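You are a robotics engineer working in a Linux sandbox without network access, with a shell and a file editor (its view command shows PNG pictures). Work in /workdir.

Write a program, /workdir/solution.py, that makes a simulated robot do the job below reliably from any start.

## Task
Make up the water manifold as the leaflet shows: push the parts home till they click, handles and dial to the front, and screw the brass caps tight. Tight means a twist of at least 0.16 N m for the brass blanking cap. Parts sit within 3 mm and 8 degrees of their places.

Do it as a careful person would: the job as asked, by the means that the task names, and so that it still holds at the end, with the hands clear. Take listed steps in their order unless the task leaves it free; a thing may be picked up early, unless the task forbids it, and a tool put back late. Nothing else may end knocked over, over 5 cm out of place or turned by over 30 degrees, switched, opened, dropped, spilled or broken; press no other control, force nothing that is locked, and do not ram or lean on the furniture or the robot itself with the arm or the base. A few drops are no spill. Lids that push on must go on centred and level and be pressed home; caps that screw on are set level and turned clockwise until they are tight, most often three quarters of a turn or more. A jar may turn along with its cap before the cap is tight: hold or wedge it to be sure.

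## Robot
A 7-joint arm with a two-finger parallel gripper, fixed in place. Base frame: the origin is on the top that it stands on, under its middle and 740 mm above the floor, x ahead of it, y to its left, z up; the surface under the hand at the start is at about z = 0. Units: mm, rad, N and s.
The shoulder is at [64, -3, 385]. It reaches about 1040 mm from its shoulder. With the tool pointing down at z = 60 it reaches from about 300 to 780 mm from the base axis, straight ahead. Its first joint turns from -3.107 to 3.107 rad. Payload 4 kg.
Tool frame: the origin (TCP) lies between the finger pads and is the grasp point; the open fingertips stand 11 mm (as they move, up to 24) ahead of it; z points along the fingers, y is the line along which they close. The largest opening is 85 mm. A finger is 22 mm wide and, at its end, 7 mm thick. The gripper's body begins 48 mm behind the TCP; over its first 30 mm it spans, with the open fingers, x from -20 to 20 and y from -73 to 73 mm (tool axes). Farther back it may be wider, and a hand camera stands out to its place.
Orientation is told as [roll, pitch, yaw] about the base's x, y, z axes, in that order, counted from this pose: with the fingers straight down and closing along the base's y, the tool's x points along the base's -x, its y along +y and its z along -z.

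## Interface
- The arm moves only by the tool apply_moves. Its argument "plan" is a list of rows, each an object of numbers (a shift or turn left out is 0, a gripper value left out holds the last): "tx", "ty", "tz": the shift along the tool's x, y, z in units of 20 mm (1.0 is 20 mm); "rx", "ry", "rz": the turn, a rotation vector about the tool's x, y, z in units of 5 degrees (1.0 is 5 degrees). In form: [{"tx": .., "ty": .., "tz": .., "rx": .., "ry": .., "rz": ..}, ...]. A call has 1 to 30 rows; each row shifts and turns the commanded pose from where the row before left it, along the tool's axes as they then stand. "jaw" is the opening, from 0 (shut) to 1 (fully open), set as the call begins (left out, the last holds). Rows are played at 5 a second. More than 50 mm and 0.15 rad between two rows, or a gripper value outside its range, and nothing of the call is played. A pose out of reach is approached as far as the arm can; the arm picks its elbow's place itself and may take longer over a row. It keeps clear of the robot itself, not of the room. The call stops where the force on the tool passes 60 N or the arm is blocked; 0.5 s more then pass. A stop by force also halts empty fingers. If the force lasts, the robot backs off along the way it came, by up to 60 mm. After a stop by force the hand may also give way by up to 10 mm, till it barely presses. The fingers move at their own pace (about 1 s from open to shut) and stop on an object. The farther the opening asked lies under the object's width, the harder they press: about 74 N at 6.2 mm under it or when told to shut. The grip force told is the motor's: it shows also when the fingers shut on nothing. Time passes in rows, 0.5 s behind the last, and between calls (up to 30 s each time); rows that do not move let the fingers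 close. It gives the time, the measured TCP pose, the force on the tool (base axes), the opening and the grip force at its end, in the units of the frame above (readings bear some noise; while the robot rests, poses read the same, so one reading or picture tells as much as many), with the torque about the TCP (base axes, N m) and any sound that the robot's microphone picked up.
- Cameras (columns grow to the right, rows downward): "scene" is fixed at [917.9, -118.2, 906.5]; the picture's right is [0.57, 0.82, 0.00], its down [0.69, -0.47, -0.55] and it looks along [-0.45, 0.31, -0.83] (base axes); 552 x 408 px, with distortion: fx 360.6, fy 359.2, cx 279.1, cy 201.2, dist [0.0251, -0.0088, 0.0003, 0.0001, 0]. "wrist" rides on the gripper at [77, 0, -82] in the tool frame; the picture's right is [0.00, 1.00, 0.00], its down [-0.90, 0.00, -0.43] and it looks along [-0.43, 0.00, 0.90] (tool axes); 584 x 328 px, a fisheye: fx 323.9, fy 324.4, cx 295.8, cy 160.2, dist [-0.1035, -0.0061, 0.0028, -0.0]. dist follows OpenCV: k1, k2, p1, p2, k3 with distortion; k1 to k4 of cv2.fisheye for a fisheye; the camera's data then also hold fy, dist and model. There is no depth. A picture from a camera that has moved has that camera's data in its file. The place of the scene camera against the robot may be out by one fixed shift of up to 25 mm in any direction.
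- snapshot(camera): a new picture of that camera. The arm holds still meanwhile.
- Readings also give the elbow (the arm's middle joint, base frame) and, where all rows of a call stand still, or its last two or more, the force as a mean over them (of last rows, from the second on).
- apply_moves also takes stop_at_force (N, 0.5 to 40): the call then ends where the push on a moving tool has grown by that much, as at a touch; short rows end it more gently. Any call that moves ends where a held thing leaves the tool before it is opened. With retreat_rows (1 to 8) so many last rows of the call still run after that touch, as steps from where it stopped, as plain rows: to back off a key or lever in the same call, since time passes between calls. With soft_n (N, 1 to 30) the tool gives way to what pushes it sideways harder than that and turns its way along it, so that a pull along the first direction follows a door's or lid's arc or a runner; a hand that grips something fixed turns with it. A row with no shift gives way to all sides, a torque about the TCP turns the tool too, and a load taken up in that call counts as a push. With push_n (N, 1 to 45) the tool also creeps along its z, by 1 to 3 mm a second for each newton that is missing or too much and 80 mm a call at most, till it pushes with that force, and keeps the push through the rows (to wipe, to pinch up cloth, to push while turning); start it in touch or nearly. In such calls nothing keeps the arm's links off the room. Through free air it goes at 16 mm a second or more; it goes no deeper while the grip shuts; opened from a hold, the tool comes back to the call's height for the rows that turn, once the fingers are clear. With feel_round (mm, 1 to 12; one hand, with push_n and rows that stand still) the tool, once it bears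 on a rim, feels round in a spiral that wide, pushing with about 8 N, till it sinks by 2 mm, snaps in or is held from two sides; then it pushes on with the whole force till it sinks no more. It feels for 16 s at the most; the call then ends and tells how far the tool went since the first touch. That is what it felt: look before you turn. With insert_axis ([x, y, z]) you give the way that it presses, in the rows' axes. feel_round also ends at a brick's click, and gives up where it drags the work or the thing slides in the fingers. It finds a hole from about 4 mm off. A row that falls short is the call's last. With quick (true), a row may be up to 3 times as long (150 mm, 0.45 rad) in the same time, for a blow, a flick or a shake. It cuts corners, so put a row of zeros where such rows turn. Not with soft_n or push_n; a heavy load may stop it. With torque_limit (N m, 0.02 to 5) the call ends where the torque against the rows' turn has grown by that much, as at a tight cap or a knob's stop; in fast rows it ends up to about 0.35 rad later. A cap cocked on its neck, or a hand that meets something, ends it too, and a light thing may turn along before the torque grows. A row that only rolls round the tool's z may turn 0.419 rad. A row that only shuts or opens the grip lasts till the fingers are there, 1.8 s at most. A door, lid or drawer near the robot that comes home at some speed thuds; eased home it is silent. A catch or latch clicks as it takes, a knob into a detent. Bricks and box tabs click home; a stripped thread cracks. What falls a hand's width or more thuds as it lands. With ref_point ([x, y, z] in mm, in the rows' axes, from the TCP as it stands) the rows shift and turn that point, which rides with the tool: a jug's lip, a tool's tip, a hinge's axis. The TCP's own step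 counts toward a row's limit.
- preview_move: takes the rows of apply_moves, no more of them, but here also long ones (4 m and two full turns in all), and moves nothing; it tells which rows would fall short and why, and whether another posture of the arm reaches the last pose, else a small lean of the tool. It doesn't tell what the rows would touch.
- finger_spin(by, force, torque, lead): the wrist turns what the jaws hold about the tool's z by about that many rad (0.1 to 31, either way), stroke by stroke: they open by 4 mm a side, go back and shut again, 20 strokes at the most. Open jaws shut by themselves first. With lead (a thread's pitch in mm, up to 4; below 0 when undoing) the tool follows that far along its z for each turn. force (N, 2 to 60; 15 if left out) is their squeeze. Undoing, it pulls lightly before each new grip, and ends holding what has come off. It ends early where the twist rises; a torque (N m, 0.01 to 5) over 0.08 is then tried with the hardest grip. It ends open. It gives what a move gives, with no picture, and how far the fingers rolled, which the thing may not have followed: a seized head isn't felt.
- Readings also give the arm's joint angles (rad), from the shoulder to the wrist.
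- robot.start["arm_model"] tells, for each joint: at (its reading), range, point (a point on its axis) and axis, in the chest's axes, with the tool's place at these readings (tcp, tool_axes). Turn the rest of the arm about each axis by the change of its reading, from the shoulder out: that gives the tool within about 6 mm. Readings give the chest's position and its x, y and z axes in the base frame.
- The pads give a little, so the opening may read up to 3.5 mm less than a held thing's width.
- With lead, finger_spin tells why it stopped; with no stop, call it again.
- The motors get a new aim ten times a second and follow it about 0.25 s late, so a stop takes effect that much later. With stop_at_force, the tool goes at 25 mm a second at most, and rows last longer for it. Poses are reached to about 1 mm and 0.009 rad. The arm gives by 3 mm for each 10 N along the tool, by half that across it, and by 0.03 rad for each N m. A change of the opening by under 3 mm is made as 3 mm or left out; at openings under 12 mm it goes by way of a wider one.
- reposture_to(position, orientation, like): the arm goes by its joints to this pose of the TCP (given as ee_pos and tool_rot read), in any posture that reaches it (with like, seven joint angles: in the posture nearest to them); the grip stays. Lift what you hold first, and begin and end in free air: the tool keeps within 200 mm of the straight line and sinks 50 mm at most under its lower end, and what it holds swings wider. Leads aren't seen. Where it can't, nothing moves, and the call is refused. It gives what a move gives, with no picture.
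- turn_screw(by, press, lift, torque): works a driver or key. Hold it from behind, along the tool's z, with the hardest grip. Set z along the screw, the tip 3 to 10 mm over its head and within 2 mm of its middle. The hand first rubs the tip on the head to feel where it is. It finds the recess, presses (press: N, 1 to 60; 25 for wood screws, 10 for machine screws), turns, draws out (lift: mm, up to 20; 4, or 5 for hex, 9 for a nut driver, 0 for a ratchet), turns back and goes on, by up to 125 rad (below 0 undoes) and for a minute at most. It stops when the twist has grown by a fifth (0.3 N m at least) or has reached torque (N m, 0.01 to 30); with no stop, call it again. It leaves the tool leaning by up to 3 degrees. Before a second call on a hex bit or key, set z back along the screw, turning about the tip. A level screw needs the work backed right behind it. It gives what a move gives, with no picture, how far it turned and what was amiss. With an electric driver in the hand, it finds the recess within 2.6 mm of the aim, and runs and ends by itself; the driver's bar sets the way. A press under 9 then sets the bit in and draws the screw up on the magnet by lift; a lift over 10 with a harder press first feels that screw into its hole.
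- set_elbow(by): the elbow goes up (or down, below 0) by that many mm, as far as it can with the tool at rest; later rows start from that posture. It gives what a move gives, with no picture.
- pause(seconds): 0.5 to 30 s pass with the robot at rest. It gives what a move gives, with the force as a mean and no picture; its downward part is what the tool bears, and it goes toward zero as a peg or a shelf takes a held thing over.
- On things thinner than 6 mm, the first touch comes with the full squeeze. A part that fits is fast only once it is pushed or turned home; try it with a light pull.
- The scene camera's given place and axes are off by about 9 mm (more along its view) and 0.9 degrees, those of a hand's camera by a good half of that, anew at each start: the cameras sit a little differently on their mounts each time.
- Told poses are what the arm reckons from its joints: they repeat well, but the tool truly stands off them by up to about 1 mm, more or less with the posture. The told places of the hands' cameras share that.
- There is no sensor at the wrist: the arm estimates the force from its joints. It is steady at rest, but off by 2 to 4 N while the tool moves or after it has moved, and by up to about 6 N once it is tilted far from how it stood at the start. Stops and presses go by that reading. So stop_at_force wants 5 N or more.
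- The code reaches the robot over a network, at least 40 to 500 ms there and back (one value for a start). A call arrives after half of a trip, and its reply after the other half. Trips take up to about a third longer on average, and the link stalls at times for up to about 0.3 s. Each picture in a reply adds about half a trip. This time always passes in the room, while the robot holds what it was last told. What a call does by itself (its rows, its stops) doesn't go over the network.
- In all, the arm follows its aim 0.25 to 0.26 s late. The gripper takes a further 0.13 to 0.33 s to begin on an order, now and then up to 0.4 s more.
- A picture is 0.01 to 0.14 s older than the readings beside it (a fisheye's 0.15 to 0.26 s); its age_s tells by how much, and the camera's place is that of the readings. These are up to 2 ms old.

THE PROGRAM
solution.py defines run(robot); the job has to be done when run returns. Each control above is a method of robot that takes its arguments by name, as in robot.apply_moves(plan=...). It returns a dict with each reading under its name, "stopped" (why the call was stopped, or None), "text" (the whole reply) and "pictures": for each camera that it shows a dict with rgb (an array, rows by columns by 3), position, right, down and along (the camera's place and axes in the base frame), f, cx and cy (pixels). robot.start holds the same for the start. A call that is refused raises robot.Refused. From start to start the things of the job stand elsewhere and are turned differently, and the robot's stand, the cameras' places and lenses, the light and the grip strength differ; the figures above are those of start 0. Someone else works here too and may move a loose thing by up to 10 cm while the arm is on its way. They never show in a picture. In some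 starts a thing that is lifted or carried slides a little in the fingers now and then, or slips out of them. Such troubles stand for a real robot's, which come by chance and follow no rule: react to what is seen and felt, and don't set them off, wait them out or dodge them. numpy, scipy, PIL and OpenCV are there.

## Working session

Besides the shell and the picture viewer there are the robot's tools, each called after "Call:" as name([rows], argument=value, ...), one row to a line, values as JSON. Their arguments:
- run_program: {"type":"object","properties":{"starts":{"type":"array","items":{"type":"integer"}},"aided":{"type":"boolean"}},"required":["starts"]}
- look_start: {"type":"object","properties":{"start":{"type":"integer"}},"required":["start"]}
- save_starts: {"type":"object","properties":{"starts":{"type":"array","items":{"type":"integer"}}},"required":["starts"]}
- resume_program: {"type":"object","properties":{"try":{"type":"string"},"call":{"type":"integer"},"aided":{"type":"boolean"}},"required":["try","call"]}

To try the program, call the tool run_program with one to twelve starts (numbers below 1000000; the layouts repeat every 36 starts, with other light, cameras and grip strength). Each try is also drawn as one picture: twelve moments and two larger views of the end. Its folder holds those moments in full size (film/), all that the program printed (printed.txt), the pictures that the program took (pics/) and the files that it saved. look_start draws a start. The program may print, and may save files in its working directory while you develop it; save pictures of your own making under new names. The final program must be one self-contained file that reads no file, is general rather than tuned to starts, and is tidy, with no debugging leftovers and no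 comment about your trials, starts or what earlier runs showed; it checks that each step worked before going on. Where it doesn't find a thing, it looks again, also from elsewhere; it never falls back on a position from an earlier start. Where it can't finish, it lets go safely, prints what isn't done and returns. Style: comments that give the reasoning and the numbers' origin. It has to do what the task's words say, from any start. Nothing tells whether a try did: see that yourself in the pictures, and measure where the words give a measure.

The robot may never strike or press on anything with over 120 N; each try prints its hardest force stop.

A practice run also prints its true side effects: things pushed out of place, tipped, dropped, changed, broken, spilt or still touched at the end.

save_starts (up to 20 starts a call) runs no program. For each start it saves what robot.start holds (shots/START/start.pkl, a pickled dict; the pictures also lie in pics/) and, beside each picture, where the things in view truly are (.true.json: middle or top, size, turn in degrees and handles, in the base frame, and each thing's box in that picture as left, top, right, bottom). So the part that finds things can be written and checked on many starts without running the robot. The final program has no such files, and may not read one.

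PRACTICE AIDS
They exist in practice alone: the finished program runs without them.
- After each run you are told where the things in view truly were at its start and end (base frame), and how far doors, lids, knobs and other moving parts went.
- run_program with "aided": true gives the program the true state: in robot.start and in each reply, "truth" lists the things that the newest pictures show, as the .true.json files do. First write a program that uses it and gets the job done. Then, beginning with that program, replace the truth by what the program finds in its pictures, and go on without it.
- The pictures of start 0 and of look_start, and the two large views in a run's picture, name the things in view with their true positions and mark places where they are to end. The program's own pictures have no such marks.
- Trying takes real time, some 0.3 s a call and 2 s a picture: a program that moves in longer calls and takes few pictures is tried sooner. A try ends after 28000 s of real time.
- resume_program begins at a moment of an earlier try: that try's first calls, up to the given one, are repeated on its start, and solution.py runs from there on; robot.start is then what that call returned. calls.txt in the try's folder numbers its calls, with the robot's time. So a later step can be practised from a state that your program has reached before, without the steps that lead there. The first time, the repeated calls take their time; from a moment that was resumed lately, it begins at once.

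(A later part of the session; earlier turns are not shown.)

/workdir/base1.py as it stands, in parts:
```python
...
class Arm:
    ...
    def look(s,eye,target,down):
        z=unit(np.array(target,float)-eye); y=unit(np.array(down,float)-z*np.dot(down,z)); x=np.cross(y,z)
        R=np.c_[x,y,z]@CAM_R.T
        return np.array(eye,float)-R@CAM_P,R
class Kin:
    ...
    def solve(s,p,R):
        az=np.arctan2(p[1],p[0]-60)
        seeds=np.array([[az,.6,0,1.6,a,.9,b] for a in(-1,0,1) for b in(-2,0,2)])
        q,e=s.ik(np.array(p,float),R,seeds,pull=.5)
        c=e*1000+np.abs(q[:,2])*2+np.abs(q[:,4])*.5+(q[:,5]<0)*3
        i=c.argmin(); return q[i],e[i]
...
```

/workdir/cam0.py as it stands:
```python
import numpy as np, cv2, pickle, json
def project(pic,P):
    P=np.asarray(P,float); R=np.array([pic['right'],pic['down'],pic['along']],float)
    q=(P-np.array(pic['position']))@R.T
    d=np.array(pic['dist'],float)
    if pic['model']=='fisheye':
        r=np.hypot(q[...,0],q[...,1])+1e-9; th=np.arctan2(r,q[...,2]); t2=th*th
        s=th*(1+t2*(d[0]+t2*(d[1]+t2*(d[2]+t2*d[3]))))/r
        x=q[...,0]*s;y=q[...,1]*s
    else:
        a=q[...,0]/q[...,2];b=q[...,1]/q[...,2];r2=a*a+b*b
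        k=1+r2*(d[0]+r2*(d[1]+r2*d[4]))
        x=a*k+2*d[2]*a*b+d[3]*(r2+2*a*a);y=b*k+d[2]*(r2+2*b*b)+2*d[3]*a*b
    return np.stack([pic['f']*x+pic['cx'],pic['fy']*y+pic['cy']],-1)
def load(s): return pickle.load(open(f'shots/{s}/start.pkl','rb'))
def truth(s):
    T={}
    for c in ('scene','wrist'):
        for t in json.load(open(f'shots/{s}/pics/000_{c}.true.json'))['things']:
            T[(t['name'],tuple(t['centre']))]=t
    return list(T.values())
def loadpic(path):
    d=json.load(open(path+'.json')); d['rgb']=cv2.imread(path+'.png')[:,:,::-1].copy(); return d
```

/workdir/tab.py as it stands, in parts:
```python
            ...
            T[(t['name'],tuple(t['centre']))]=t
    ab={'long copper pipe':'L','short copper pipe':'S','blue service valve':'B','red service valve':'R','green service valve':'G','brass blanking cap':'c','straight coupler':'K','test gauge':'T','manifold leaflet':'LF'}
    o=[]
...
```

View /workdir/v/m.png

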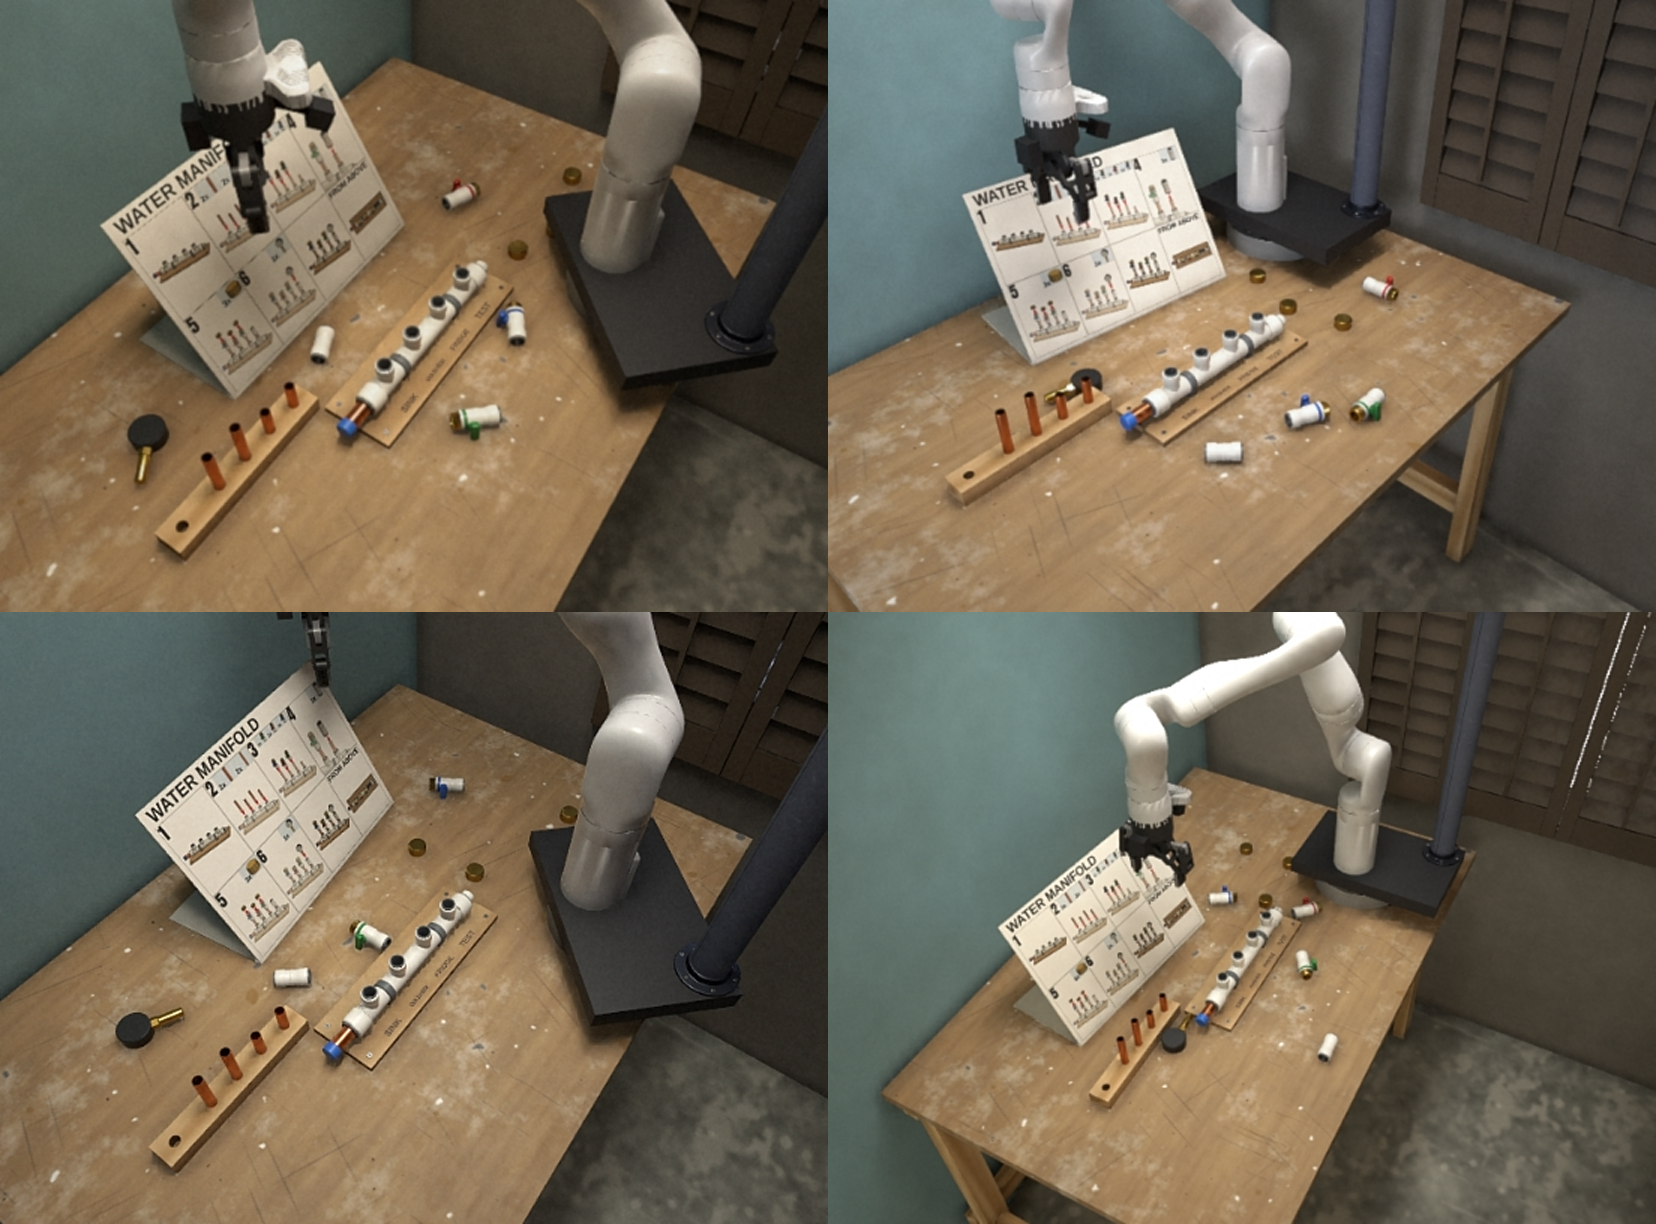

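```bash
cd /workdir && cat > t8.py <<'EOF'
from cam0 import *
import collections
C=collections.Counter()
for s in range(36):
    T=truth(s); 
    n=collections.Counter(t['name'] for t in T)
    miss=13-len(T)
    for t in T:
        k=t['name'].split()[-1]
        C[(k,t['tilt'],t['centre'][2],tuple(t['foot_top_z']))]+=1
    if miss: print(s,miss,dict((k[:6],v) for k,v in n.items() if 'pipe' not in k))
for k in sorted(C): print(k,C[k])
EOF
python3 t8.py
```

```text
7 1 {'blue s': 1, 'red se': 1, 'green ': 1, 'brass ': 3, 'straig': 1, 'test g': 1}
8 1 {'blue s': 1, 'red se': 1, 'green ': 1, 'brass ': 3, 'straig': 1, 'test g': 1}
10 1 {'blue s': 1, 'green ': 1, 'brass ': 3, 'straig': 1, 'test g': 1, 'manifo': 1}
11 1 {'blue s': 1, 'red se': 1, 'green ': 1, 'brass ': 3, 'straig': 1, 'test g': 1}
12 1 {'blue s': 1, 'red se': 1, 'green ': 1, 'brass ': 3, 'straig': 1, 'test g': 1}
13 1 {'blue s': 1, 'red se': 1, 'green ': 1, 'brass ': 3, 'straig': 1, 'test g': 1}
17 1 {'blue s': 1, 'red se': 1, 'green ': 1, 'brass ': 3, 'straig': 1, 'test g': 1}
26 1 {'blue s': 1, 'red se': 1, 'green ': 1, 'brass ': 3, 'straig': 1, 'test g': 1}
28 1 {'blue s': 1, 'red se': 1, 'green ': 1, 'brass ': 3, 'straig': 1, 'test g': 1}
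31 1 {'blue s': 1, 'red se': 1, 'green ': 1, 'brass ': 3, 'straig': 1, 'test g': 1}
33 1 {'blue s': 1, 'red se': 1, 'green ': 1, 'brass ': 3, 'straig': 1, 'test g': 1}
('cap', 0, 9.0, (0.0, 18.0)) 108
('coupler', 90, 13.0, (-4.0, 31.0)) 1
('coupler', 90, 13.0, (0.0, 27.0)) 35
('gauge', 0, 48.0, (0.0, 96.0)) 2
('gauge', 90, 12.0, (0.0, 24.0)) 31
('gauge', 95, 16.0, (0.0, 32.0)) 1
('gauge', 96, 17.0, (0.0, 34.0)) 2
('leaflet', 0, 133.0, (0.0, 265.0)) 26
('pipe', 0, 39.0, (6.0, 72.0)) 72
('pipe', 0, 54.0, (6.0, 102.0)) 72
('valve', 89, 15.0, (-4.0, 34.0)) 1
('valve', 90, 14.0, (-4.0, 33.0)) 106
```

```bash
mkdir -p /workdir/src && cd /workdir && cat > src/s1_model.py <<'EOF'
"""Makes up the water manifold: pipes, valves, coupler, caps and gauge, in the leaflet's order.

Everything is found in the wrist camera's pictures, by matching small solid models of the
things.  The same models keep the hand clear of the things and say where a part may be held.
Lengths are in mm, forces in N, angles in rad; a pose is a 4 x 4 matrix in the base frame.
"""
import itertools

import cv2
import numpy as np
from scipy.optimize import least_squares
from scipy.spatial.transform import Rotation

X, Y, Z = np.eye(3)
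DEG = np.pi / 180


class Trouble(Exception):
    """A step did not go as planned.  It may be tried again after a new look."""


class NoWay(Trouble):
    """The arm has no free way to a pose; nothing has moved."""


# ---------------------------------------------------------------------------- poses

def unit(v):
    return v / np.linalg.norm(v, axis=-1, keepdims=True)


def wrap(angle):
    return (angle + np.pi) % (2 * np.pi) - np.pi


def shift(v):
    pose = np.eye(4)
    pose[:3, 3] = v
    return pose


def turn(rotation_vector):
    pose = np.eye(4)
    pose[:3, :3] = cv2.Rodrigues(np.array(rotation_vector, float))[0]
    return pose


def frame(origin, z, x):
    """The pose with this z axis whose x axis lies as near to x as it can."""
    z = unit(np.array(z, float))
    x = unit(x - z * (z @ x))
    pose = shift(origin)
    pose[:3, :3] = np.c_[x, np.cross(z, x), z]
    return pose


def on_bench(x, y, yaw):
    return shift([x, y, 0]) @ turn(Z * yaw)


def yaw_of(pose):
    return np.arctan2(pose[1, 0], pose[0, 0])


def carry(pose, points):
    """Points (n x 3) given in the frame of a pose, or of a stack of poses, in the frame outside."""
    return points @ np.swapaxes(pose[..., :3, :3], -1, -2) + pose[..., None, :3, 3]


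def difference(a, b):
    """Shift and rotation vector from pose a to pose b, in the axes of a."""
    step = np.linalg.inv(a) @ b
    return step[:3, 3], Rotation.from_matrix(step[:3, :3]).as_rotvec()


def straight(a, b, step, angle=0.13):
    """Poses on the straight way from a to b (a left out), at most step and angle apart."""
    move, spin = difference(a, b)
    n = int(max(1, np.ceil(np.linalg.norm(move) / step), np.ceil(np.linalg.norm(spin) / angle)))
    return [a @ shift(move * i / n) @ turn(spin * i / n) for i in range(1, n + 1)]


def spaced(low, high, step):
    return np.linspace(low, high, int(np.ceil((high - low) / step)) + 1)


def lattice(*axes):
    return np.stack(np.meshgrid(*axes, indexing="ij"), -1).reshape(-1, len(axes))


# ---------------------------------------------------------------------------- solids

class Solid:
    """A box, or a cylinder about its z axis, with its half sizes and its colour class."""

    def __init__(self, pose, half, colour=None, is_round=False):
        self.pose, self.half = pose, np.array(half, float)
        self.colour, self.is_round = colour, is_round

    def distance(self, points):
        """Signed distance of points from the surface, negative inside."""
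        p = np.abs((points - self.pose[:3, 3]) @ self.pose[:3, :3])
        if self.is_round:
            over = [np.hypot(p[..., 0], p[..., 1]) - self.half[0], p[..., 2] - self.half[2]]
        else:
            over = [p[..., i] - self.half[i] for i in range(3)]
        return np.sqrt(sum(np.maximum(o, 0) ** 2 for o in over)) + np.minimum(np.maximum.reduce(over), 0)

    def skin(self, step):
        """Points on the surface, about step apart."""
        x, y, z = (spaced(-h, h, step) for h in self.half)
        if self.is_round:
            around = spaced(0, 2 * np.pi, min(step / self.half[0], 0.8))[1:]
            r, a, h = lattice(spaced(0, self.half[0], step), around, z).T
            points = np.c_[r * np.cos(a), r * np.sin(a), h]
        else:
            points = lattice(x, y, z)
        points = carry(self.pose, np.unique(points.round(3), axis=0))
        return points[self.distance(points) > -0.01]

    def outline(self, eye, step):
        """Points on the edges that may show from the eye, and the edges' directions there."""
        lines = []
        if self.is_round:
            r, h = self.half[0], self.half[2]
            around = spaced(0, 2 * np.pi, min(step / r, 0.4))[1:]
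            ring = np.c_[np.cos(around), np.sin(around), 0 * around]
            lines += [(r * ring + Z * end, np.cross(Z, ring)) for end in (-h, h)]
            eye = (eye - self.pose[:3, 3]) @ self.pose[:3, :3]
            if np.hypot(*eye[:2]) > r:
                for side in (-1, 1):
                    a = np.arctan2(eye[1], eye[0]) + side * np.arccos(r / np.hypot(*eye[:2]))
                    lines.append((lattice([r * np.cos(a)], [r * np.sin(a)], spaced(-h, h, step)), Z))
        else:
            for along in range(3):
                axes = [spaced(-h, h, step) if i == along else (-h, h) for i, h in enumerate(self.half)]
                lines.append((lattice(*axes), np.eye(3)[along]))
        points = np.concatenate([p for p, _ in lines])
        tangents = np.concatenate([np.broadcast_to(t, p.shape) for p, t in lines])
        return carry(self.pose, points), tangents @ self.pose[:3, :3].T


def box(low, high, colour=None):
    low, high = np.array(low, float), np.array(high, float)
    return Solid(shift((low + high) / 2), (high - low) / 2, colour)


def rod(start, end, radius, colour=None, axis=Z, at=(0, 0, 0)):
    """A cylinder that runs from start to end along a main axis through the point at."""
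    pose = frame(np.array(at) + axis * (start + end) / 2, axis, np.roll(axis, 1))
    return Solid(pose, (radius, radius, (end - start) / 2), colour, True)


class Thing:
    """Solids that move together.  The pose is None while it is not known."""

    def __init__(self, name, solids, pose=None):
        self.name, self.solids, self.pose = name, solids, pose
        corners = np.concatenate([carry(s.pose, lattice(*zip(-s.half, s.half))) for s in solids])
        self.bounds = box(corners.min(0), corners.max(0))

    def distance(self, points):
        """Signed distance of points that are given in the thing's own frame."""
        return np.minimum.reduce([s.distance(points) for s in self.solids])

    def gap(self, points, limit):
        """Distance of base frame points from the thing, told up to limit."""
        local = (points - self.pose[:3, 3]) @ self.pose[:3, :3]
        near = (np.abs(local - self.bounds.pose[:3, 3]) < self.bounds.half + limit).all(-1)
        gaps = np.full(near.shape, float(limit))
        if near.any():
            gaps[near] = np.minimum(self.distance(local[near]), limit)
        return gaps

    @property
    def middle(self):
        return (self.pose @ self.bounds.pose)[:3, 3]


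def gaps(things, points, limit):
    return np.minimum.reduce([np.full(points.shape[:-1], float(limit))] + [t.gap(points, limit) for t in things])


# ---------------------------------------------------------------------------- the kit
# All sizes are the things' own, measured in close pictures.  A part's frame has its origin in
# the middle of the end that goes on first, z along its axis and x towards its handle or dial.

def standing(height=0):
    return shift(Z * height)


def upside_down(length):
    return shift(Z * length) @ turn(X * np.pi)


def lying(length, height, roll=0):
    """The part's axis lies along x at this height; at roll 0 its front looks along y."""
    return frame([-length / 2, 0, height], X, np.array([0, np.cos(roll), np.sin(roll)]))


class Part(Thing):
    """A loose part.  rests names the ways in which it can rest on the bench.

    lying_hold is (place along the axis, width there, how far the middle of that width lies to
    the front); top_hold is (width, how far the fingertips reach down from the upper end).
    """

    def __init__(self, kind, name, solids, length, rests, lying_hold, top_hold):
        super().__init__(name, solids)
        self.kind, self.length, self.rests = kind, length, rests
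        self.lying_hold, self.top_hold = lying_hold, top_hold
        self.has_front = kind in ("valve", "gauge")
        self.reversible = kind in ("pipe", "coupler")
        self.skin = np.concatenate([s.skin(7) for s in solids])
        self.rest = None
        self.fitted = False


def pipe(name, length):
    # In the rack its foot stands 6 above the bench.
    rests = {"racked": standing(6), "lying": lying(length, 7.5)}
    return Part("pipe", name, [rod(0, length, 7.5, "copper")], length, rests, (length - 20, 15, 0), (15, 24))


def valve(colour):
    solids = [rod(0, 2.5, 11, "dark"), rod(2.5, 19, 13.5, "white"), rod(19, 48, 12.7, "white"),
              rod(48, 53.5, 13, colour), rod(53.5, 57.5, 14.2, "white"), rod(57.5, 68, 12, "brass"),
              rod(12, 19, 7.3, colour, X, (0, 0, 40.5)), box((19, -18, 35), (26.5, 8, 46), colour)]
    # It rolls until the long or the short end of its lever meets the bench.
    rests = {"lying": lying(68, 13.8, 9 * DEG), "rolled over": lying(68, 13.8, 192 * DEG),
             "standing": standing(), "upside down": upside_down(68)}
    return Part("valve", colour + " valve", solids, 68, rests, (40.5, 41, 6.5), (24, 9.5))


def coupler():
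    solids = [rod(0, 2.5, 11, "dark"), rod(2.5, 19, 13.5, "white"), rod(19, 37, 12.5, "white"),
              rod(37, 53.5, 13.5, "white"), rod(53.5, 56, 11, "dark")]
    rests = {"lying": lying(56, 13.5), "standing": standing()}
    return Part("coupler", "coupler", solids, 56, rests, (28, 26, 0), (27, 20))


def cap():
    rests = {"standing": standing(), "upside down": upside_down(18), "lying": lying(18, 16)}
    return Part("cap", "cap", [rod(0, 18, 16, "brass")], 18, rests, (11, 32, 0), (32, 12.5))


def gauge():
    solids = [rod(0, 36, 7.5, "brass"), rod(36, 47, 9, "brass"), rod(-12, 11.5, 25, "dark", X, (0, 0, 71)),
              rod(11.5, 12, 22, "white", X, (0, 0, 71))]
    rests = {"lying": lying(96, 12, -90 * DEG), "rolled over": lying(96, 12, 90 * DEG), "standing": standing()}
    return Part("gauge", "gauge", solids, 96, rests, (71, 50, 0), (24, 36))


# The manifold's frame has its origin on the bench under the middle of the board; x runs from
# the blue inlet to the far end, and y away from the labels, so that -y is the front.
PORTS = (-99, -33, 33, 99)
PORT_FLOOR, PORT_MOUTH = 49, 72
SOCKET_DEPTH = 26           # of the valves and the coupler


def port(x):
    return [rod(31, PORT_MOUTH - 2.5, 13.5, "white", at=(x, 0, 0)),
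            rod(PORT_MOUTH - 2.5, PORT_MOUTH, 11, "dark", at=(x, 0, 0)),
            rod(PORT_MOUTH - 0.1, PORT_MOUTH, 8, "dark", at=(x, 0, 0))]


def manifold():
    runs = [(-205, -190, 13, "blue"), (-190, -165, 11, "copper"), (-165, -125, 18, "white"),
            (-125, 120, 15, "white"), (120, 150, 18, "white"), (150, 168, 12, "white"),
            (-73, -59, 17.5, "dark"), (59, 73, 17.5, "dark")]
    solids = [rod(*run, X, (0, 0, 31)) for run in runs] + [s for x in PORTS for s in port(x)]
    return Thing("manifold", solids + [box((-170, -55, 0), (170, 55, 12))])


def leaflet():
    """An A3 card that leans back on a folded leg; the origin lies under its middle."""
    solids = []
    for foot, colour in ((np.array([0, -96, 0]), "white"), (np.array([0, 96, 0]), None)):
        ridge = np.array([0, 38, 265])
        solids.append(Solid(frame((foot + ridge) / 2, ridge - foot, X),
                            (210, 1, np.linalg.norm(ridge - foot) / 2), colour))
    return Thing("leaflet", solids)


def stand():
    """The robot's own pedestal, plate, first link and pole."""
    solids = [rod(0, 72, 102, at=(10, 0, 0)), box((-105, -127, 72), (118, 220, 98)),
              rod(98, 440, 55, at=(60, 0, 0)), rod(98, 112, 47, at=(-58, 175, 0)),
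              rod(98, 1400, 32, at=(-58, 175, 0))]
    return Thing("stand", solids, np.eye(4))


def walls():
    """Room that is kept free at the back and at the far end of the bench, in the manifold's frame."""
    return Thing("walls", [box((-1500, 455, -100), (1500, 900, 1800)), box((690, -1500, -100), (1100, 900, 1800))])
EOF
cat > src/s2_arm.py <<'EOF'


# ---------------------------------------------------------------------------- the arm

OPEN = 85
SHOULDER = np.array([60., 0, 385])      # where the first two joints' axes cross
WRIST = 309                             # from the TCP back to the wrist's middle joint
DOWN = np.diag([1., -1, -1, 1])         # fingers down, camera outwards: the last joint's middle
SPRING = 0.38                           # mm that the arm gives for each N of downward push


def fingertip(width):
    """How far the fingertips stand ahead of the TCP: the fingers swing on 57 mm links."""
    return 24.3 - 57.15 * (1 - np.cos(np.arcsin((width / 2 - 5.5) / 57.15)))


def hand_body():
    """Palm, body, camera and the arm's last links, in the tool frame."""
    return Thing("hand", [box((-20, -45, -88), (20, 45, -47)), rod(-140, -80, 38), rod(-355, -140, 45),
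                          box((-52, -25, -116), (0, 25, -80)), box((30, -15, -111), (96, 15, -79)),
                          box((0, -48, -161), (78, 48, -136))], np.eye(4))


BODY_POINTS = np.concatenate([s.skin(14 if s.half[2] < 50 else 25) for s in hand_body().solids])
BODY_POINTS = BODY_POINTS[hand_body().distance(BODY_POINTS) > -0.1]


def hand_points(width):
    """Points on the hand's surface at this opening, in the tool frame."""
    tip, half = fingertip(width), width / 2
    knots = [-90, -68, tip - 44, tip - 30, tip - 17, tip]
    knuckle = 60 + 0.14 * width
    points = []
    for z in spaced(-90, tip, 6):
        outer = np.interp(z, knots, [knuckle, knuckle, half + 29, half + 15, half + 9, half + 7])
        inner = np.interp(z, knots, [30, 30, half + 3, half, half, half])
        side = np.interp(z, knots, [20, 20, 19, 12, 11, 11])
        section = np.r_[lattice([-side, side], spaced(inner, outer - 8, 10), [z]),
                        lattice([-min(side, 14), 0, min(side, 14)], [outer], [z])]
        points += [section, section * [1, -1, 1]]
    return np.concatenate(points + [BODY_POINTS])


def tool_pose(reading):
    pose = shift(reading["ee_pos"])
    pose[:3, :3] = Rotation.from_euler("xyz", reading["tool_rot"]).as_matrix() @ np.diag([-1., 1, -1])
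    return pose


def to_polar(pose):
    """A tool pose as the arm feels it: bearing, reach and height of the wrist, lean (2), spin."""
    wrist = pose[:3, 3] - WRIST * pose[:3, 2] - SHOULDER
    bearing = np.arctan2(wrist[1], wrist[0])
    local = turn(-Z * bearing) @ pose
    lean = np.cross(-Z, local[:3, 2])
    lean *= np.arccos(np.clip(-local[2, 2], -1, 1)) / max(np.linalg.norm(lean), 1e-9)
    spin = yaw_of(DOWN @ turn(-lean) @ local)
    return np.array([bearing, np.hypot(*wrist[:2]), wrist[2], lean[0], lean[1], spin])


def from_polar(bearing, reach, height, lean_x, lean_y, spin):
    return (shift(SHOULDER) @ turn(Z * bearing) @ shift([reach, 0, height]) @ turn([lean_x, lean_y, 0])
            @ DOWN @ turn(Z * spin) @ shift(Z * WRIST))


def strain(pose):
    """How awkward a pose is for the arm with its elbow up: 0 is easy, inf is out of reach."""
    bearing, reach, height, _, _, spin = to_polar(pose)
    upper, lower, span = 421, 314, np.hypot(reach, height)
    # The elbow's range leaves the wrist 243 to 735 from the shoulder; beyond 1.75 rad to the
    # left the upper arm comes near the pole.
    if not 255 < span < 722 or reach < 150 or not -2.4 < bearing < 1.75:
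        return np.inf
    slope = np.arctan2(height, reach) - np.arccos((lower ** 2 + span ** 2 - upper ** 2) / (2 * lower * span))
    forearm = np.array([np.cos(slope) * np.cos(bearing), np.cos(slope) * np.sin(bearing), np.sin(slope)])
    bend = np.arccos(np.clip(forearm @ pose[:3, 2], -1, 1))
    if bend > 1.95:
        return np.inf
    return (max(0, 290 - span) / 35 + max(0, span - 680) / 40 + max(0, bend - 1.6) * 3
            + max(0, 0.35 - bend) * 3 + max(0, abs(spin) - 2) * 1.5 + max(0, bearing - 1.4) * 3)


class Joints:
    """The arm's kinematics, from the model that the robot gives at the start."""

    def __init__(self, start):
        model = start["arm_model"]
        chest = shift(start["chest position"])
        chest[:3, :3] = np.array(start["chest axes"]).T
        self.zero, self.range = np.array(model["at"]), np.array(model["range"])
        self.points = carry(chest, np.array(model["point"]))
        self.axes = unit(np.array(model["axis"]) @ chest[:3, :3].T)
        axes = np.array(model["tool_axes"])
        self.tool = chest @ frame(model["tcp"], axes[2], axes[0])

    def forward(self, angles):
        """The tool's pose, and a point on each joint's axis with the axes' directions."""
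        moved, points, axes = np.eye(4), [], []
        for point, axis, angle in zip(self.points, self.axes, angles - self.zero):
            points.append(moved[:3, :3] @ point + moved[:3, 3])
            axes.append(moved[:3, :3] @ axis)
            step = turn(axis * angle)
            step[:3, 3] = point - step[:3, :3] @ point
            moved = moved @ step
        return moved @ self.tool, np.array(points), np.array(axes)

    def track(self, angles, path, elbow_up):
        """Joint angles and joint places along a path, as far as the arm can follow it.

        Like the arm's controller this takes the least joint motion; with elbow_up it also
        counts on the elbow being raised on the way.
        """
        states = []
        for goal in path:
            for attempt in range(8):
                pose, points, axes = self.forward(angles)
                spin = cv2.Rodrigues(goal[:3, :3] @ pose[:3, :3].T)[0][:, 0]
                error = np.r_[(goal[:3, 3] - pose[:3, 3]) / 300, spin]
                if attempt > 0 and np.linalg.norm(error) < 0.004:
                    break
                jacobian = np.c_[np.cross(axes, pose[:3, 3] - points) / 300, axes].T
                wish = np.zeros(7)
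                if elbow_up and attempt == 0:
                    wish[2] = np.clip(-0.5 * angles[2], -0.2, 0.2)
                    wish[[4, 6]] = np.clip(angles[[4, 6]], -2.6, 2.6) - angles[[4, 6]]
                step = wish + jacobian.T @ np.linalg.solve(jacobian @ jacobian.T + 5e-4 * np.eye(6),
                                                           error - jacobian @ wish)
                angles = np.clip(angles + step, self.range[:, 0] + 0.06, self.range[:, 1] - 0.06)
            else:
                break
            states.append((angles, points))
        return states


def elbow_offset(points):
    """How far the elbow has swung out of the upright plane through shoulder and wrist."""
    return abs((points[3] - SHOULDER) @ unit(np.cross(Z, points[5] - SHOULDER)))


def link_points(points):
    """Points along the upper arm and the forearm, which are about 50 mm in radius."""
    return np.r_[np.linspace(points[2], points[3], 6), np.linspace(points[3], points[5], 9)]


class Arm:
    """Moves the tool clear of the known things, and keeps count of the commanded pose."""

    def __init__(self, robot, obstacles):
        self.robot, self.obstacles = robot, obstacles
        self.joints = Joints(robot.start)
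        self.reading = robot.start
        self.pose = tool_pose(self.reading)
        self.opening = OPEN
        self.load = None            # points of a held part, in the tool frame
        self.sounds = []

    @property
    def measured(self):
        return tool_pose(self.reading)

    @property
    def angles(self):
        return np.array(self.reading["joint angles"])

    @property
    def force(self):
        return np.array(self.reading["ft_force"])

    @property
    def width(self):
        return self.reading["gripper_width"]

    def call(self, control, **arguments):
        try:
            self.reading = getattr(self.robot, control)(**arguments)
        except self.robot.Refused as refusal:
            raise Trouble(f"{control} was refused: {refusal}")
        if self.reading.get("heard"):
            self.sounds.append(str(self.reading["heard"]))
        return self.reading["stopped"]

    def heard(self, sound):
        return any(sound in s for s in self.sounds)

    def play(self, path, **options):
        """Plays up to 30 poses as rows.  Returns why the call stopped early, or None."""
        rows = []
        for a, b in zip([self.pose] + path, path):
            move, spin = difference(a, b)
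            values = np.r_[move / 20, spin / (5 * DEG)]
            rows.append(dict(zip(("tx", "ty", "tz", "rx", "ry", "rz"), values.tolist())))
        stopped = self.call("apply_moves", plan=rows, **options)
        self.pose = path[-1]
        if not stopped and "out of reach" in self.reading["text"]:
            stopped = "out of reach"
        if stopped:
            self.pose = self.measured
        return stopped

    def move(self, goal, step=30):
        """A short straight move that is expected to meet nothing."""
        self.follow(straight(self.pose, goal, step))

    def feel(self, goal, force, step=5):
        """A slow straight move that ends at a touch.  Tells whether there was one."""
        path = straight(self.pose, goal, step)
        for first in range(0, len(path), 30):
            stopped = self.play(path[first:first + 30], stop_at_force=force)
            if stopped and "as much as was asked" not in stopped:
                raise Trouble(stopped)
            if stopped:
                return True
        return False

    def grip(self, opening):
        if abs(opening - self.opening) > 0.5:
            self.opening = opening
            self.play([self.pose], jaw=min(opening / OPEN, 1))

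    def raise_elbow(self):
        self.call("set_elbow", by=400)

    def follow(self, path):
        """Plays a path, and raises the elbow whenever the turning of the tool has swung it out."""
        while path:
            offset = elbow_offset(self.joints.forward(self.angles)[1])
            states = self.joints.track(self.angles, path[:30], elbow_up=False)
            good = len(list(itertools.takewhile(lambda s: elbow_offset(s[1]) < max(140, offset + 50), states)))
            count = max(good, 4)
            stopped = self.play(path[:count])
            if stopped:
                raise Trouble(stopped)
            path = path[count:]
            if path and good < 30:
                self.raise_elbow()
        move, spin = difference(self.pose, self.measured)
        if np.linalg.norm(move) > 6 or np.linalg.norm(spin) > 0.05:
            self.pose = self.measured
            raise Trouble("the tool fell short of its pose")

    def clearance(self, poses, opening, load=None, ignore=(), limit=30):
        """For each tool pose the least gap between the things and the hand with its load."""
        points = hand_points(opening) if load is None else np.r_[hand_points(opening), load]
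        things = [t for t in self.obstacles() if t not in ignore]
        return gaps(things, carry(np.array(poses), points), limit).min(-1)

    def hop(self, poses, opening, load, margin=18):
        """Lifts a row of poses into the lowest arch that passes over everything, or gives None."""
        points = hand_points(opening) if load is None else np.r_[hand_points(opening), load]
        points, things = carry(np.array(poses), points), self.obstacles()
        lifts = np.maximum(0, margin - points[..., 2].min(-1))
        for _ in range(24):
            raised = points + lifts[:, None, None] * Z
            blocked = gaps(things, raised, margin).min(-1) < margin
            if not blocked.any():
                return [shift(Z * lift) @ pose for lift, pose in zip(lifts, poses)]
            # The neighbours of a blocked pose rise too, since the hand sweeps what lies between.
            lifts += 18 * (np.convolve(blocked, [1, 1, 1])[1:-1] > 0)
            lifts = np.minimum(np.maximum.accumulate(lifts), np.maximum.accumulate(lifts[::-1])[::-1])
        return None

    def plan(self, start, angles, goal, opening, load=None):
        """A free path that swings round the robot's axis, with the joint angles at its end."""
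        a, b = to_polar(start), to_polar(goal)
        # Spin and last joint turn against each other; that tells which turn the spin is in.
        a[5] += 2 * np.pi * np.round((-angles[6] - angles[4] * np.cos(angles[5]) - a[5]) / (2 * np.pi))
        spins = [s for s in b[5] + 2 * np.pi * np.arange(-1, 2) if abs(s) < 3.9]
        for b[5] in sorted(spins, key=lambda s: abs(s) + 0.3 * abs(s - a[5])):
            change = np.abs(b - a)
            length = change[0] * max(a[1], b[1]) + np.hypot(*change[1:3]) + 150 * np.hypot(*change[3:5])
            count = int(max(length / 42, (np.linalg.norm(change[3:]) + change[0]) / 0.16)) + 2
            arch = self.hop([from_polar(*p) for p in np.linspace(a, b, count)], opening, load)
            if arch is None:
                continue
            path = []
            corners = [start] + arch + [goal]
            for before, after in zip(corners, corners[1:]):
                if not np.allclose(before, after, atol=1e-4):
                    path += straight(before, after, 48, 0.145)
                    # The arm lags by more than a row: let it catch up at the arch's two corners.
                    if after is arch[0] or (after is arch[-1] and after[2, 3] > goal[2, 3] + 1):
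                        path += [after]
            states = self.joints.track(angles, path or [goal], elbow_up=True)
            if len(states) < max(len(path), 1):
                continue
            links = np.array([link_points(points) for _, points in states])
            if gaps([t for t in self.obstacles() if t.name != "stand"], links, 70).min() >= 70:
                return path, states[-1][0]
        raise NoWay("no free way for the arm")

    def go(self, goal):
        """Travels to a pose over whatever stands between."""
        if elbow_offset(self.joints.forward(self.angles)[1]) > 125:
            self.raise_elbow()
        opening = self.opening if self.load is None else self.width
        self.follow(self.plan(self.pose, self.angles, goal, opening, self.load)[0])
EOF
```

```text
(no output)
```

```bash
cd /workdir && cat > src/s4_plan.py <<'EOF'


# ---------------------------------------------------------------------------- holds and places

HOVER = 90              # the hand waits this far behind a hold, where the camera sees the part well
BENCH_GAP = 2           # left between the fingertips and the bench


class Hold:
    """A tool pose that grips a part; part_pose is the part's pose, maybe taken end for end."""

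    def __init__(self, tool, part_pose, width, cost, exact):
        self.tool, self.part_pose, self.width, self.cost = tool, part_pose, width, cost
        self.exact = exact          # the jaws square the part up well enough to fit it from this hold
        self.opening = None

    @property
    def hover(self):
        return self.tool @ shift(-Z * HOVER)

    def tool_for(self, part_pose):
        return part_pose @ np.linalg.inv(self.part_pose) @ self.tool


def leaning_tools(closing, lean):
    """Both tool orientations that close along a level direction and lean about it."""
    z = -Z * np.cos(lean) - np.cross(closing, Z) * np.sin(lean)
    return [frame((0, 0, 0), z, np.cross(side * closing, z)) for side in (1, -1)]


def upright_holds(part, pose):
    """Holds from above on a part that stands on one of its ends."""
    width, depth = part.top_hold
    upside_down = pose[2, 2] < 0
    if upside_down and part.kind == "valve":
        width, depth = 27, 18
    top = carry(pose, np.array([Z * (0 if upside_down else part.length)]))[0]
    # The gauge is held by its two faces, the round parts from any side.
    bearings = [yaw_of(pose)] if part.kind == "gauge" else np.arange(0, 180, 15) * DEG
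    for bearing, lean in itertools.product(bearings, np.arange(-60, 61, 15) * DEG):
        for tool in leaning_tools(np.array([np.cos(bearing), np.sin(bearing), 0]), lean):
            tip = top + (tool[:3, 2] - Z) * depth / 2
            tip[2] = max(tip[2], BENCH_GAP + 11 * abs(np.sin(lean)))
            yield Hold(shift(tip) @ tool @ shift(-Z * fingertip(width)), pose, width, abs(lean) * 3, True)


def lying_holds(part, pose):
    """Holds on a lying part.  Leaning towards its upper end lets the hand stand it up."""
    along, width, offset = part.lying_hold
    axis = unit(pose[:3, 2] * [1, 1, 0])
    across = np.cross(Z, axis)
    middle = pose[:3, 3] + axis * along + across * offset * np.sign(across @ pose[:3, 0])
    ways = [(across, middle, width, True)]
    if part.kind == "gauge":
        ways += [(turn(Z * a * DEG)[:3, :3] @ across, middle, width, False) for a in (-50, -25, 25, 50)]
    elif part.length < 70:
        ways.append((axis, pose[:3, 3] + axis * part.length / 2, part.length, False))
    for (closing, middle, width, exact), lean in itertools.product(ways, np.arange(-60, 66, 5) * DEG):
        for tool in leaning_tools(closing, lean):
            # The pads' lowest corners come down beside the place that is to be held.
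            tip = (middle + 11 * tool[:3, 2]) * [1, 1, 0] + Z * (BENCH_GAP + 11 * abs(np.sin(lean)))
            if part.kind == "cap":
                tip[2] += 4
            cost = max(0, abs(lean) - 50 * DEG) * 4 + (0 if exact else 1)
            yield Hold(shift(tip) @ tool @ shift(-Z * fingertip(width)), pose, width, cost, exact)


def holds(part, pose):
    if abs(pose[2, 2]) > 0.5:
        return list(upright_holds(part, pose))
    ends = [pose, pose @ upside_down(part.length)] if part.reversible else [pose]
    return [hold for end in ends for hold in lying_holds(part, end)]


def lean_of(tool):
    return np.arccos(np.clip(-tool[2, 2], -1, 1))


class Planner:
    """Chooses how to hold a part and where to take it."""

    def __init__(self, arm):
        self.arm = arm

    def is_free(self, tools, opening, part, margin):
        lowest = carry(np.array(tools), hand_points(opening))[..., 2].min()
        return lowest > BENCH_GAP - 1 and self.arm.clearance(tools, opening, ignore=[part], limit=margin).min() >= margin

    def free_holds(self, part, pose, margin):
        """The holds that the hand can come down to and lift from, with their cost and opening."""
        found = []
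        for hold in holds(part, pose):
            hold.cost += max(strain(hold.tool), strain(hold.hover), strain(shift(Z * 40) @ hold.tool))
            if hold.cost == np.inf:
                continue
            way = [hold.tool @ shift(-Z * back) for back in (0, 20, 45, HOVER)]
            way += [shift(Z * up) @ hold.tool for up in (20, 45)]
            for extra, cost in ((20, 0), (11, 1)):
                hold.opening = min(hold.width + extra, OPEN)
                if self.is_free(way, hold.opening, part, margin):
                    hold.cost += cost
                    found.append(hold)
                    break
        return found

    def fittings(self, part, pose, seat, margin):
        """Pairs of a hold and the pose in which it puts the part on its seat, best first."""
        pairs = []
        for hold in self.free_holds(part, pose, margin):
            # Beyond 60 degrees of lean the hand would lie on the manifold.
            if not hold.exact or lean_of(hold.tool_for(seat)) > 61 * DEG:
                continue
            for angle in np.arange(-180, 180, 15) * DEG:
                placed = seat @ turn(Z * angle)
                tool = hold.tool_for(placed)
                cost = hold.cost + strain(tool) + max(0, lean_of(tool) - 45 * DEG) * 4
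                cost += 0.25 * abs(to_polar(tool)[5] - to_polar(hold.tool)[5]) + 0.1 * abs(to_polar(tool)[5])
                cost += 1.0 * (part.has_front and abs(angle) > DEG)
                if cost < np.inf:
                    pairs.append((cost, hold, placed))
        for _, hold, placed in sorted(pairs, key=lambda p: p[0]):
            way = [shift(Z * up) @ hold.tool_for(placed) for up in (0, 15, 35, 60)]
            if self.is_free(way, hold.width + 12, part, margin):
                yield hold, placed

    def spots(self, part, bench):
        """Places round the manifold with room for a part and for the hand, the handiest first."""
        points = carry(bench, lattice(np.arange(-330, 420, 40), np.arange(-220, 230, 40), [20]))
        room = gaps([t for t in self.arm.obstacles() if t is not part], points, 110)
        radius = np.hypot(*(points - SHOULDER)[:, :2].T)
        cost = np.abs(radius - 450) / 100 + (110 - room) / 25
        return [points[i] * [1, 1, 0] for i in np.argsort(cost) if room[i] > 55]

    def settings(self, part, hold, rests, bench):
        """Rests and poses in which a hold can put the part down on the bench, best first."""
        for spot in self.spots(part, bench)[:60:6]:
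            options = []
            for rest, yaw in itertools.product(rests, np.arange(0, 360, 30) * DEG):
                for roll in np.arange(0, 360, 15) * DEG if rest == "lying" and not part.has_front else [0]:
                    placed = shift(spot) @ turn(Z * yaw) @ part.rests[rest] @ turn(Z * roll)
                    tool = hold.tool_for(placed)
                    if abs(tool[2, 1]) < 0.25 and lean_of(tool) < 66 * DEG:
                        options.append((strain(tool) + lean_of(tool) + rests.index(rest), rest, placed))
            for cost, rest, placed in sorted(options, key=lambda o: o[0]):
                way = [shift(Z * up) @ hold.tool_for(placed) for up in (1, 40)]
                if cost < np.inf and self.is_free(way, min(hold.width + 12, OPEN), part, 8):
                    yield rest, placed
EOF
cat > build.sh <<'EOF'
#!/bin/sh
# build.sh OUT parts...
out=$1; shift
cat "$@" > $out
EOF
cat > dev.py <<'EOF'
# offline helpers
import sys,time,pickle,json,glob,os
def load_src(parts=('s1_model','s2_arm','s3_vis','s4_plan','s5_job')):
    g={}
    for p in parts:
        f=f'/workdir/src/{p}.py'
        if os.path.exists(f): exec(compile(open(f).read(),f,'exec'),g)
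    return g
globals().update({k:v for k,v in load_src().items() if not k.startswith('__')})
exec(open('/workdir/src/d_truth.py').read())
import cam0
np.set_printoptions(precision=2,suppress=True,linewidth=170)
class FakeRobot:
    class Refused(Exception): pass
    def __init__(s,start): s.start=start
def layout(s):
    f=f'/workdir/truth/{s%36}.json'
    return json.load(open(f)) if os.path.exists(f) else cam0.truth(s%36)
EOF
cat > src/d_truth.py <<'EOF'

def true_bench(T):
    L=np.array([t['centre'][:2] for t in T if t['name'].startswith('long')]); S=np.array([t['centre'][:2] for t in T if t['name'].startswith('short')])
    d=S.mean(0)-L.mean(0); yaw=np.round(np.arctan2(d[1],d[0])/(np.pi/4))*np.pi/4
    c=np.r_[L,S].mean(0)
    return on_bench(c[0],c[1],yaw)@shift([267.5,-85,0])
def true_things(T):
    """model things from a truth list"""
    out=[]
    for t in T:
        n=t['name']; c=np.array(t['centre'],float); yaw=t['yaw']*DEG
        if 'pipe' in n:
            p=pipe(n.split()[0]+' pipe',96 if 'long' in n else 66); p.rest='racked'; g=on_bench(c[0],c[1],0)
        elif 'valve' in n:
            p=valve(n.split()[0]); p.rest='lying'; g=on_bench(c[0],c[1],yaw+np.pi/2)@shift([0,-7,0])
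        elif 'coupler' in n:
            p=coupler(); p.rest='lying'; g=on_bench(c[0],c[1],yaw+np.pi/2)
        elif 'cap' in n:
            p=cap(); p.rest='standing'; g=on_bench(c[0],c[1],0)
        elif 'gauge' in n:
            p=gauge(); p.rest='lying' if t['tilt']>45 else 'standing'; g=on_bench(c[0],c[1],yaw-np.pi/2)
        else:
            p=leaflet(); p.pose=on_bench(c[0],c[1],yaw); out.append(p); continue
        p.pose=g@p.rests[p.rest]; out.append(p)
    return out
def true_world(T):
    B=true_bench(T); m=manifold(); m.pose=B; w=walls(); w.pose=B
    rack=Thing('rack',[box((-120,-23,0),(120,23,28))],B@shift([-291.5,85,0]))
    th=true_things(T)
    if not any(t.name=='leaflet' for t in th):
        l=leaflet(); l.pose=B@on_bench(-10,300,0); th.append(l)
    return B,[m,w,rack,stand()]+th
EOF
cat > t9.py <<'EOF'
from dev import *
for s in range(36):
    st=cam0.load(s); B,W=true_world(layout(s))
    arm=Arm(FakeRobot(st),lambda:W); pl=Planner(arm)
    P=lambda n:[t for t in W if t.name==n and not t.fitted]
    def seat(i,z): return B@shift([PORTS[i],0,z])@turn(-Z*np.pi/2)
    steps=[('long pipe',0,49),('short pipe',1,49),('long pipe',2,49),('short pipe',3,49),('blue valve',0,119),('red valve',1,89),('green valve',2,119),('coupler',3,89),('cap',1,152),('cap',0,182),('cap',2,182),('gauge',3,119)]
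    out=[];t0=time.time(); q=arm.angles; cur=arm.pose
    for n,i,z in steps:
        c=[t for t in W if t.name==n and not getattr(t,'fitted',0)]
        if not c: out.append(n+':absent'); continue
        p=c[0]; res=None
        for margin in (7,2.5):
            for k,(h,placed) in enumerate(itertools.islice(pl.fittings(p,p.pose,seat(i,z),margin),8)):
                try:
                    _,q1=arm.plan(cur,q,h.hover,85)
                    q2=arm.joints.track(q1,straight(h.hover,h.tool,30),True)[-1][0]
                    load=carry(np.linalg.inv(h.tool)@p.pose,p.skin)
                    keep=p.pose; W.remove(p)
                    try: _,q3=arm.plan(shift(Z*(25 if p.rest=='racked' else 0))@h.tool,q2,shift(Z*35)@h.tool_for(placed),h.width,load)
                    finally: W.append(p)
                    res=(margin,k,h,placed); break
                except NoWay: pass
            if res: break
        if res:
            q=q3; cur=shift(Z*35)@h.tool_for(placed)
            if margin<7 or k>0: out.append('%s:m%.0f,k%d'%(n,margin,k))
        else:
            fh=pl.free_holds(p,p.pose,2.5)
            out.append('%s:RELOC(%d,r%.0f)'%(n.upper(),len(fh),np.hypot(*(p.middle-SHOULDER)[:2])))
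        p.pose=seat(i,z); p.fitted=True
    print(s,'%.0fs'%(time.time()-t0),' '.join(out),flush=True)
EOF
python3 t9.py
```

```text
0 14s RED VALVE:RELOC(34,r667) GAUGE:RELOC(14,r217)
1 15s BLUE VALVE:RELOC(1,r159) GREEN VALVE:RELOC(38,r314) GAUGE:RELOC(69,r702)
2 20s BLUE VALVE:RELOC(43,r351) RED VALVE:RELOC(58,r386) GREEN VALVE:RELOC(40,r366) GAUGE:RELOC(94,r543)
3 15s green valve:m7,k2 coupler:m7,k1 GAUGE:RELOC(56,r560)
4 10s RED VALVE:RELOC(12,r823) GREEN VALVE:RELOC(22,r735)
5 18s BLUE VALVE:RELOC(55,r341) green valve:m7,k1 COUPLER:RELOC(0,r296) GAUGE:RELOC(91,r413)
6 19s RED VALVE:RELOC(72,r571) GREEN VALVE:RELOC(20,r732) COUPLER:RELOC(24,r340) gauge:m2,k0
7 19s BLUE VALVE:RELOC(57,r340) RED VALVE:RELOC(32,r531) COUPLER:RELOC(1,r244) GAUGE:RELOC(101,r449)
8 18s BLUE VALVE:RELOC(1,r528) GREEN VALVE:RELOC(20,r625) GAUGE:RELOC(20,r222)
9 15s blue valve:m7,k1 GAUGE:RELOC(155,r369)
10 14s red valve:absent coupler:m7,k1 GAUGE:RELOC(97,r690)
11 13s RED VALVE:RELOC(47,r712) GREEN VALVE:RELOC(20,r800)
12 19s red valve:m2,k0 GREEN VALVE:RELOC(57,r605) COUPLER:RELOC(18,r466) GAUGE:RELOC(30,r181)
13 17s GAUGE:RELOC(99,r282)
14 18s RED VALVE:RELOC(57,r654) green valve:m7,k1 COUPLER:RELOC(53,r239) GAUGE:RELOC(153,r377)
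15 15s BLUE VALVE:RELOC(16,r549) RED VALVE:RELOC(52,r686) GREEN VALVE:RELOC(0,r801) GAUGE:RELOC(28,r142)
16 20s blue valve:m2,k0 RED VALVE:RELOC(6,r650) green valve:m2,k0 COUPLER:RELOC(12,r215) GAUGE:RELOC(83,r335)
17 17s COUPLER:RELOC(78,r440) GAUGE:RELOC(83,r361)
18 13s 
19 24s BLUE VALVE:RELOC(60,r648) RED VALVE:RELOC(26,r720) GREEN VALVE:RELOC(1,r313) COUPLER:RELOC(40,r315) GAUGE:RELOC(102,r388)
20 20s BLUE VALVE:RELOC(40,r303) RED VALVE:RELOC(5,r127) GAUGE:RELOC(0,r562)
21 18s BLUE VALVE:RELOC(18,r215) RED VALVE:RELOC(1,r158) GAUGE:RELOC(25,r648)
22 19s BLUE VALVE:RELOC(47,r678) RED VALVE:RELOC(15,r391) GREEN VALVE:RELOC(43,r726) GAUGE:RELOC(105,r411)
23 15s RED VALVE:RELOC(12,r856) GREEN VALVE:RELOC(54,r466)
24 15s COUPLER:RELOC(29,r181) GAUGE:RELOC(119,r423)
25 15s BLUE VALVE:RELOC(0,r158)
26 13s 
27 18s BLUE VALVE:RELOC(29,r196) RED VALVE:RELOC(16,r291) COUPLER:RELOC(113,r578)
28 19s BLUE VALVE:RELOC(12,r853) RED VALVE:RELOC(42,r718) COUPLER:RELOC(45,r450) gauge:m2,k0
29 16s BLUE VALVE:RELOC(45,r308) RED VALVE:RELOC(23,r205) green valve:m7,k1 GAUGE:RELOC(71,r726)
30 17s BLUE VALVE:RELOC(67,r587) RED VALVE:RELOC(44,r734) green valve:m2,k0 GAUGE:RELOC(29,r168)
31 22s BLUE VALVE:RELOC(21,r227) RED VALVE:RELOC(16,r172) GREEN VALVE:RELOC(6,r324) GAUGE:RELOC(59,r603)
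32 17s blue valve:m7,k1 GAUGE:RELOC(141,r367)
33 14s BLUE VALVE:RELOC(18,r825) RED VALVE:RELOC(75,r530) GREEN VALVE:RELOC(25,r716)
Still running in the background as job /tmp/bash_jobs.1000/d28ea3072487 (pid 2722).
```

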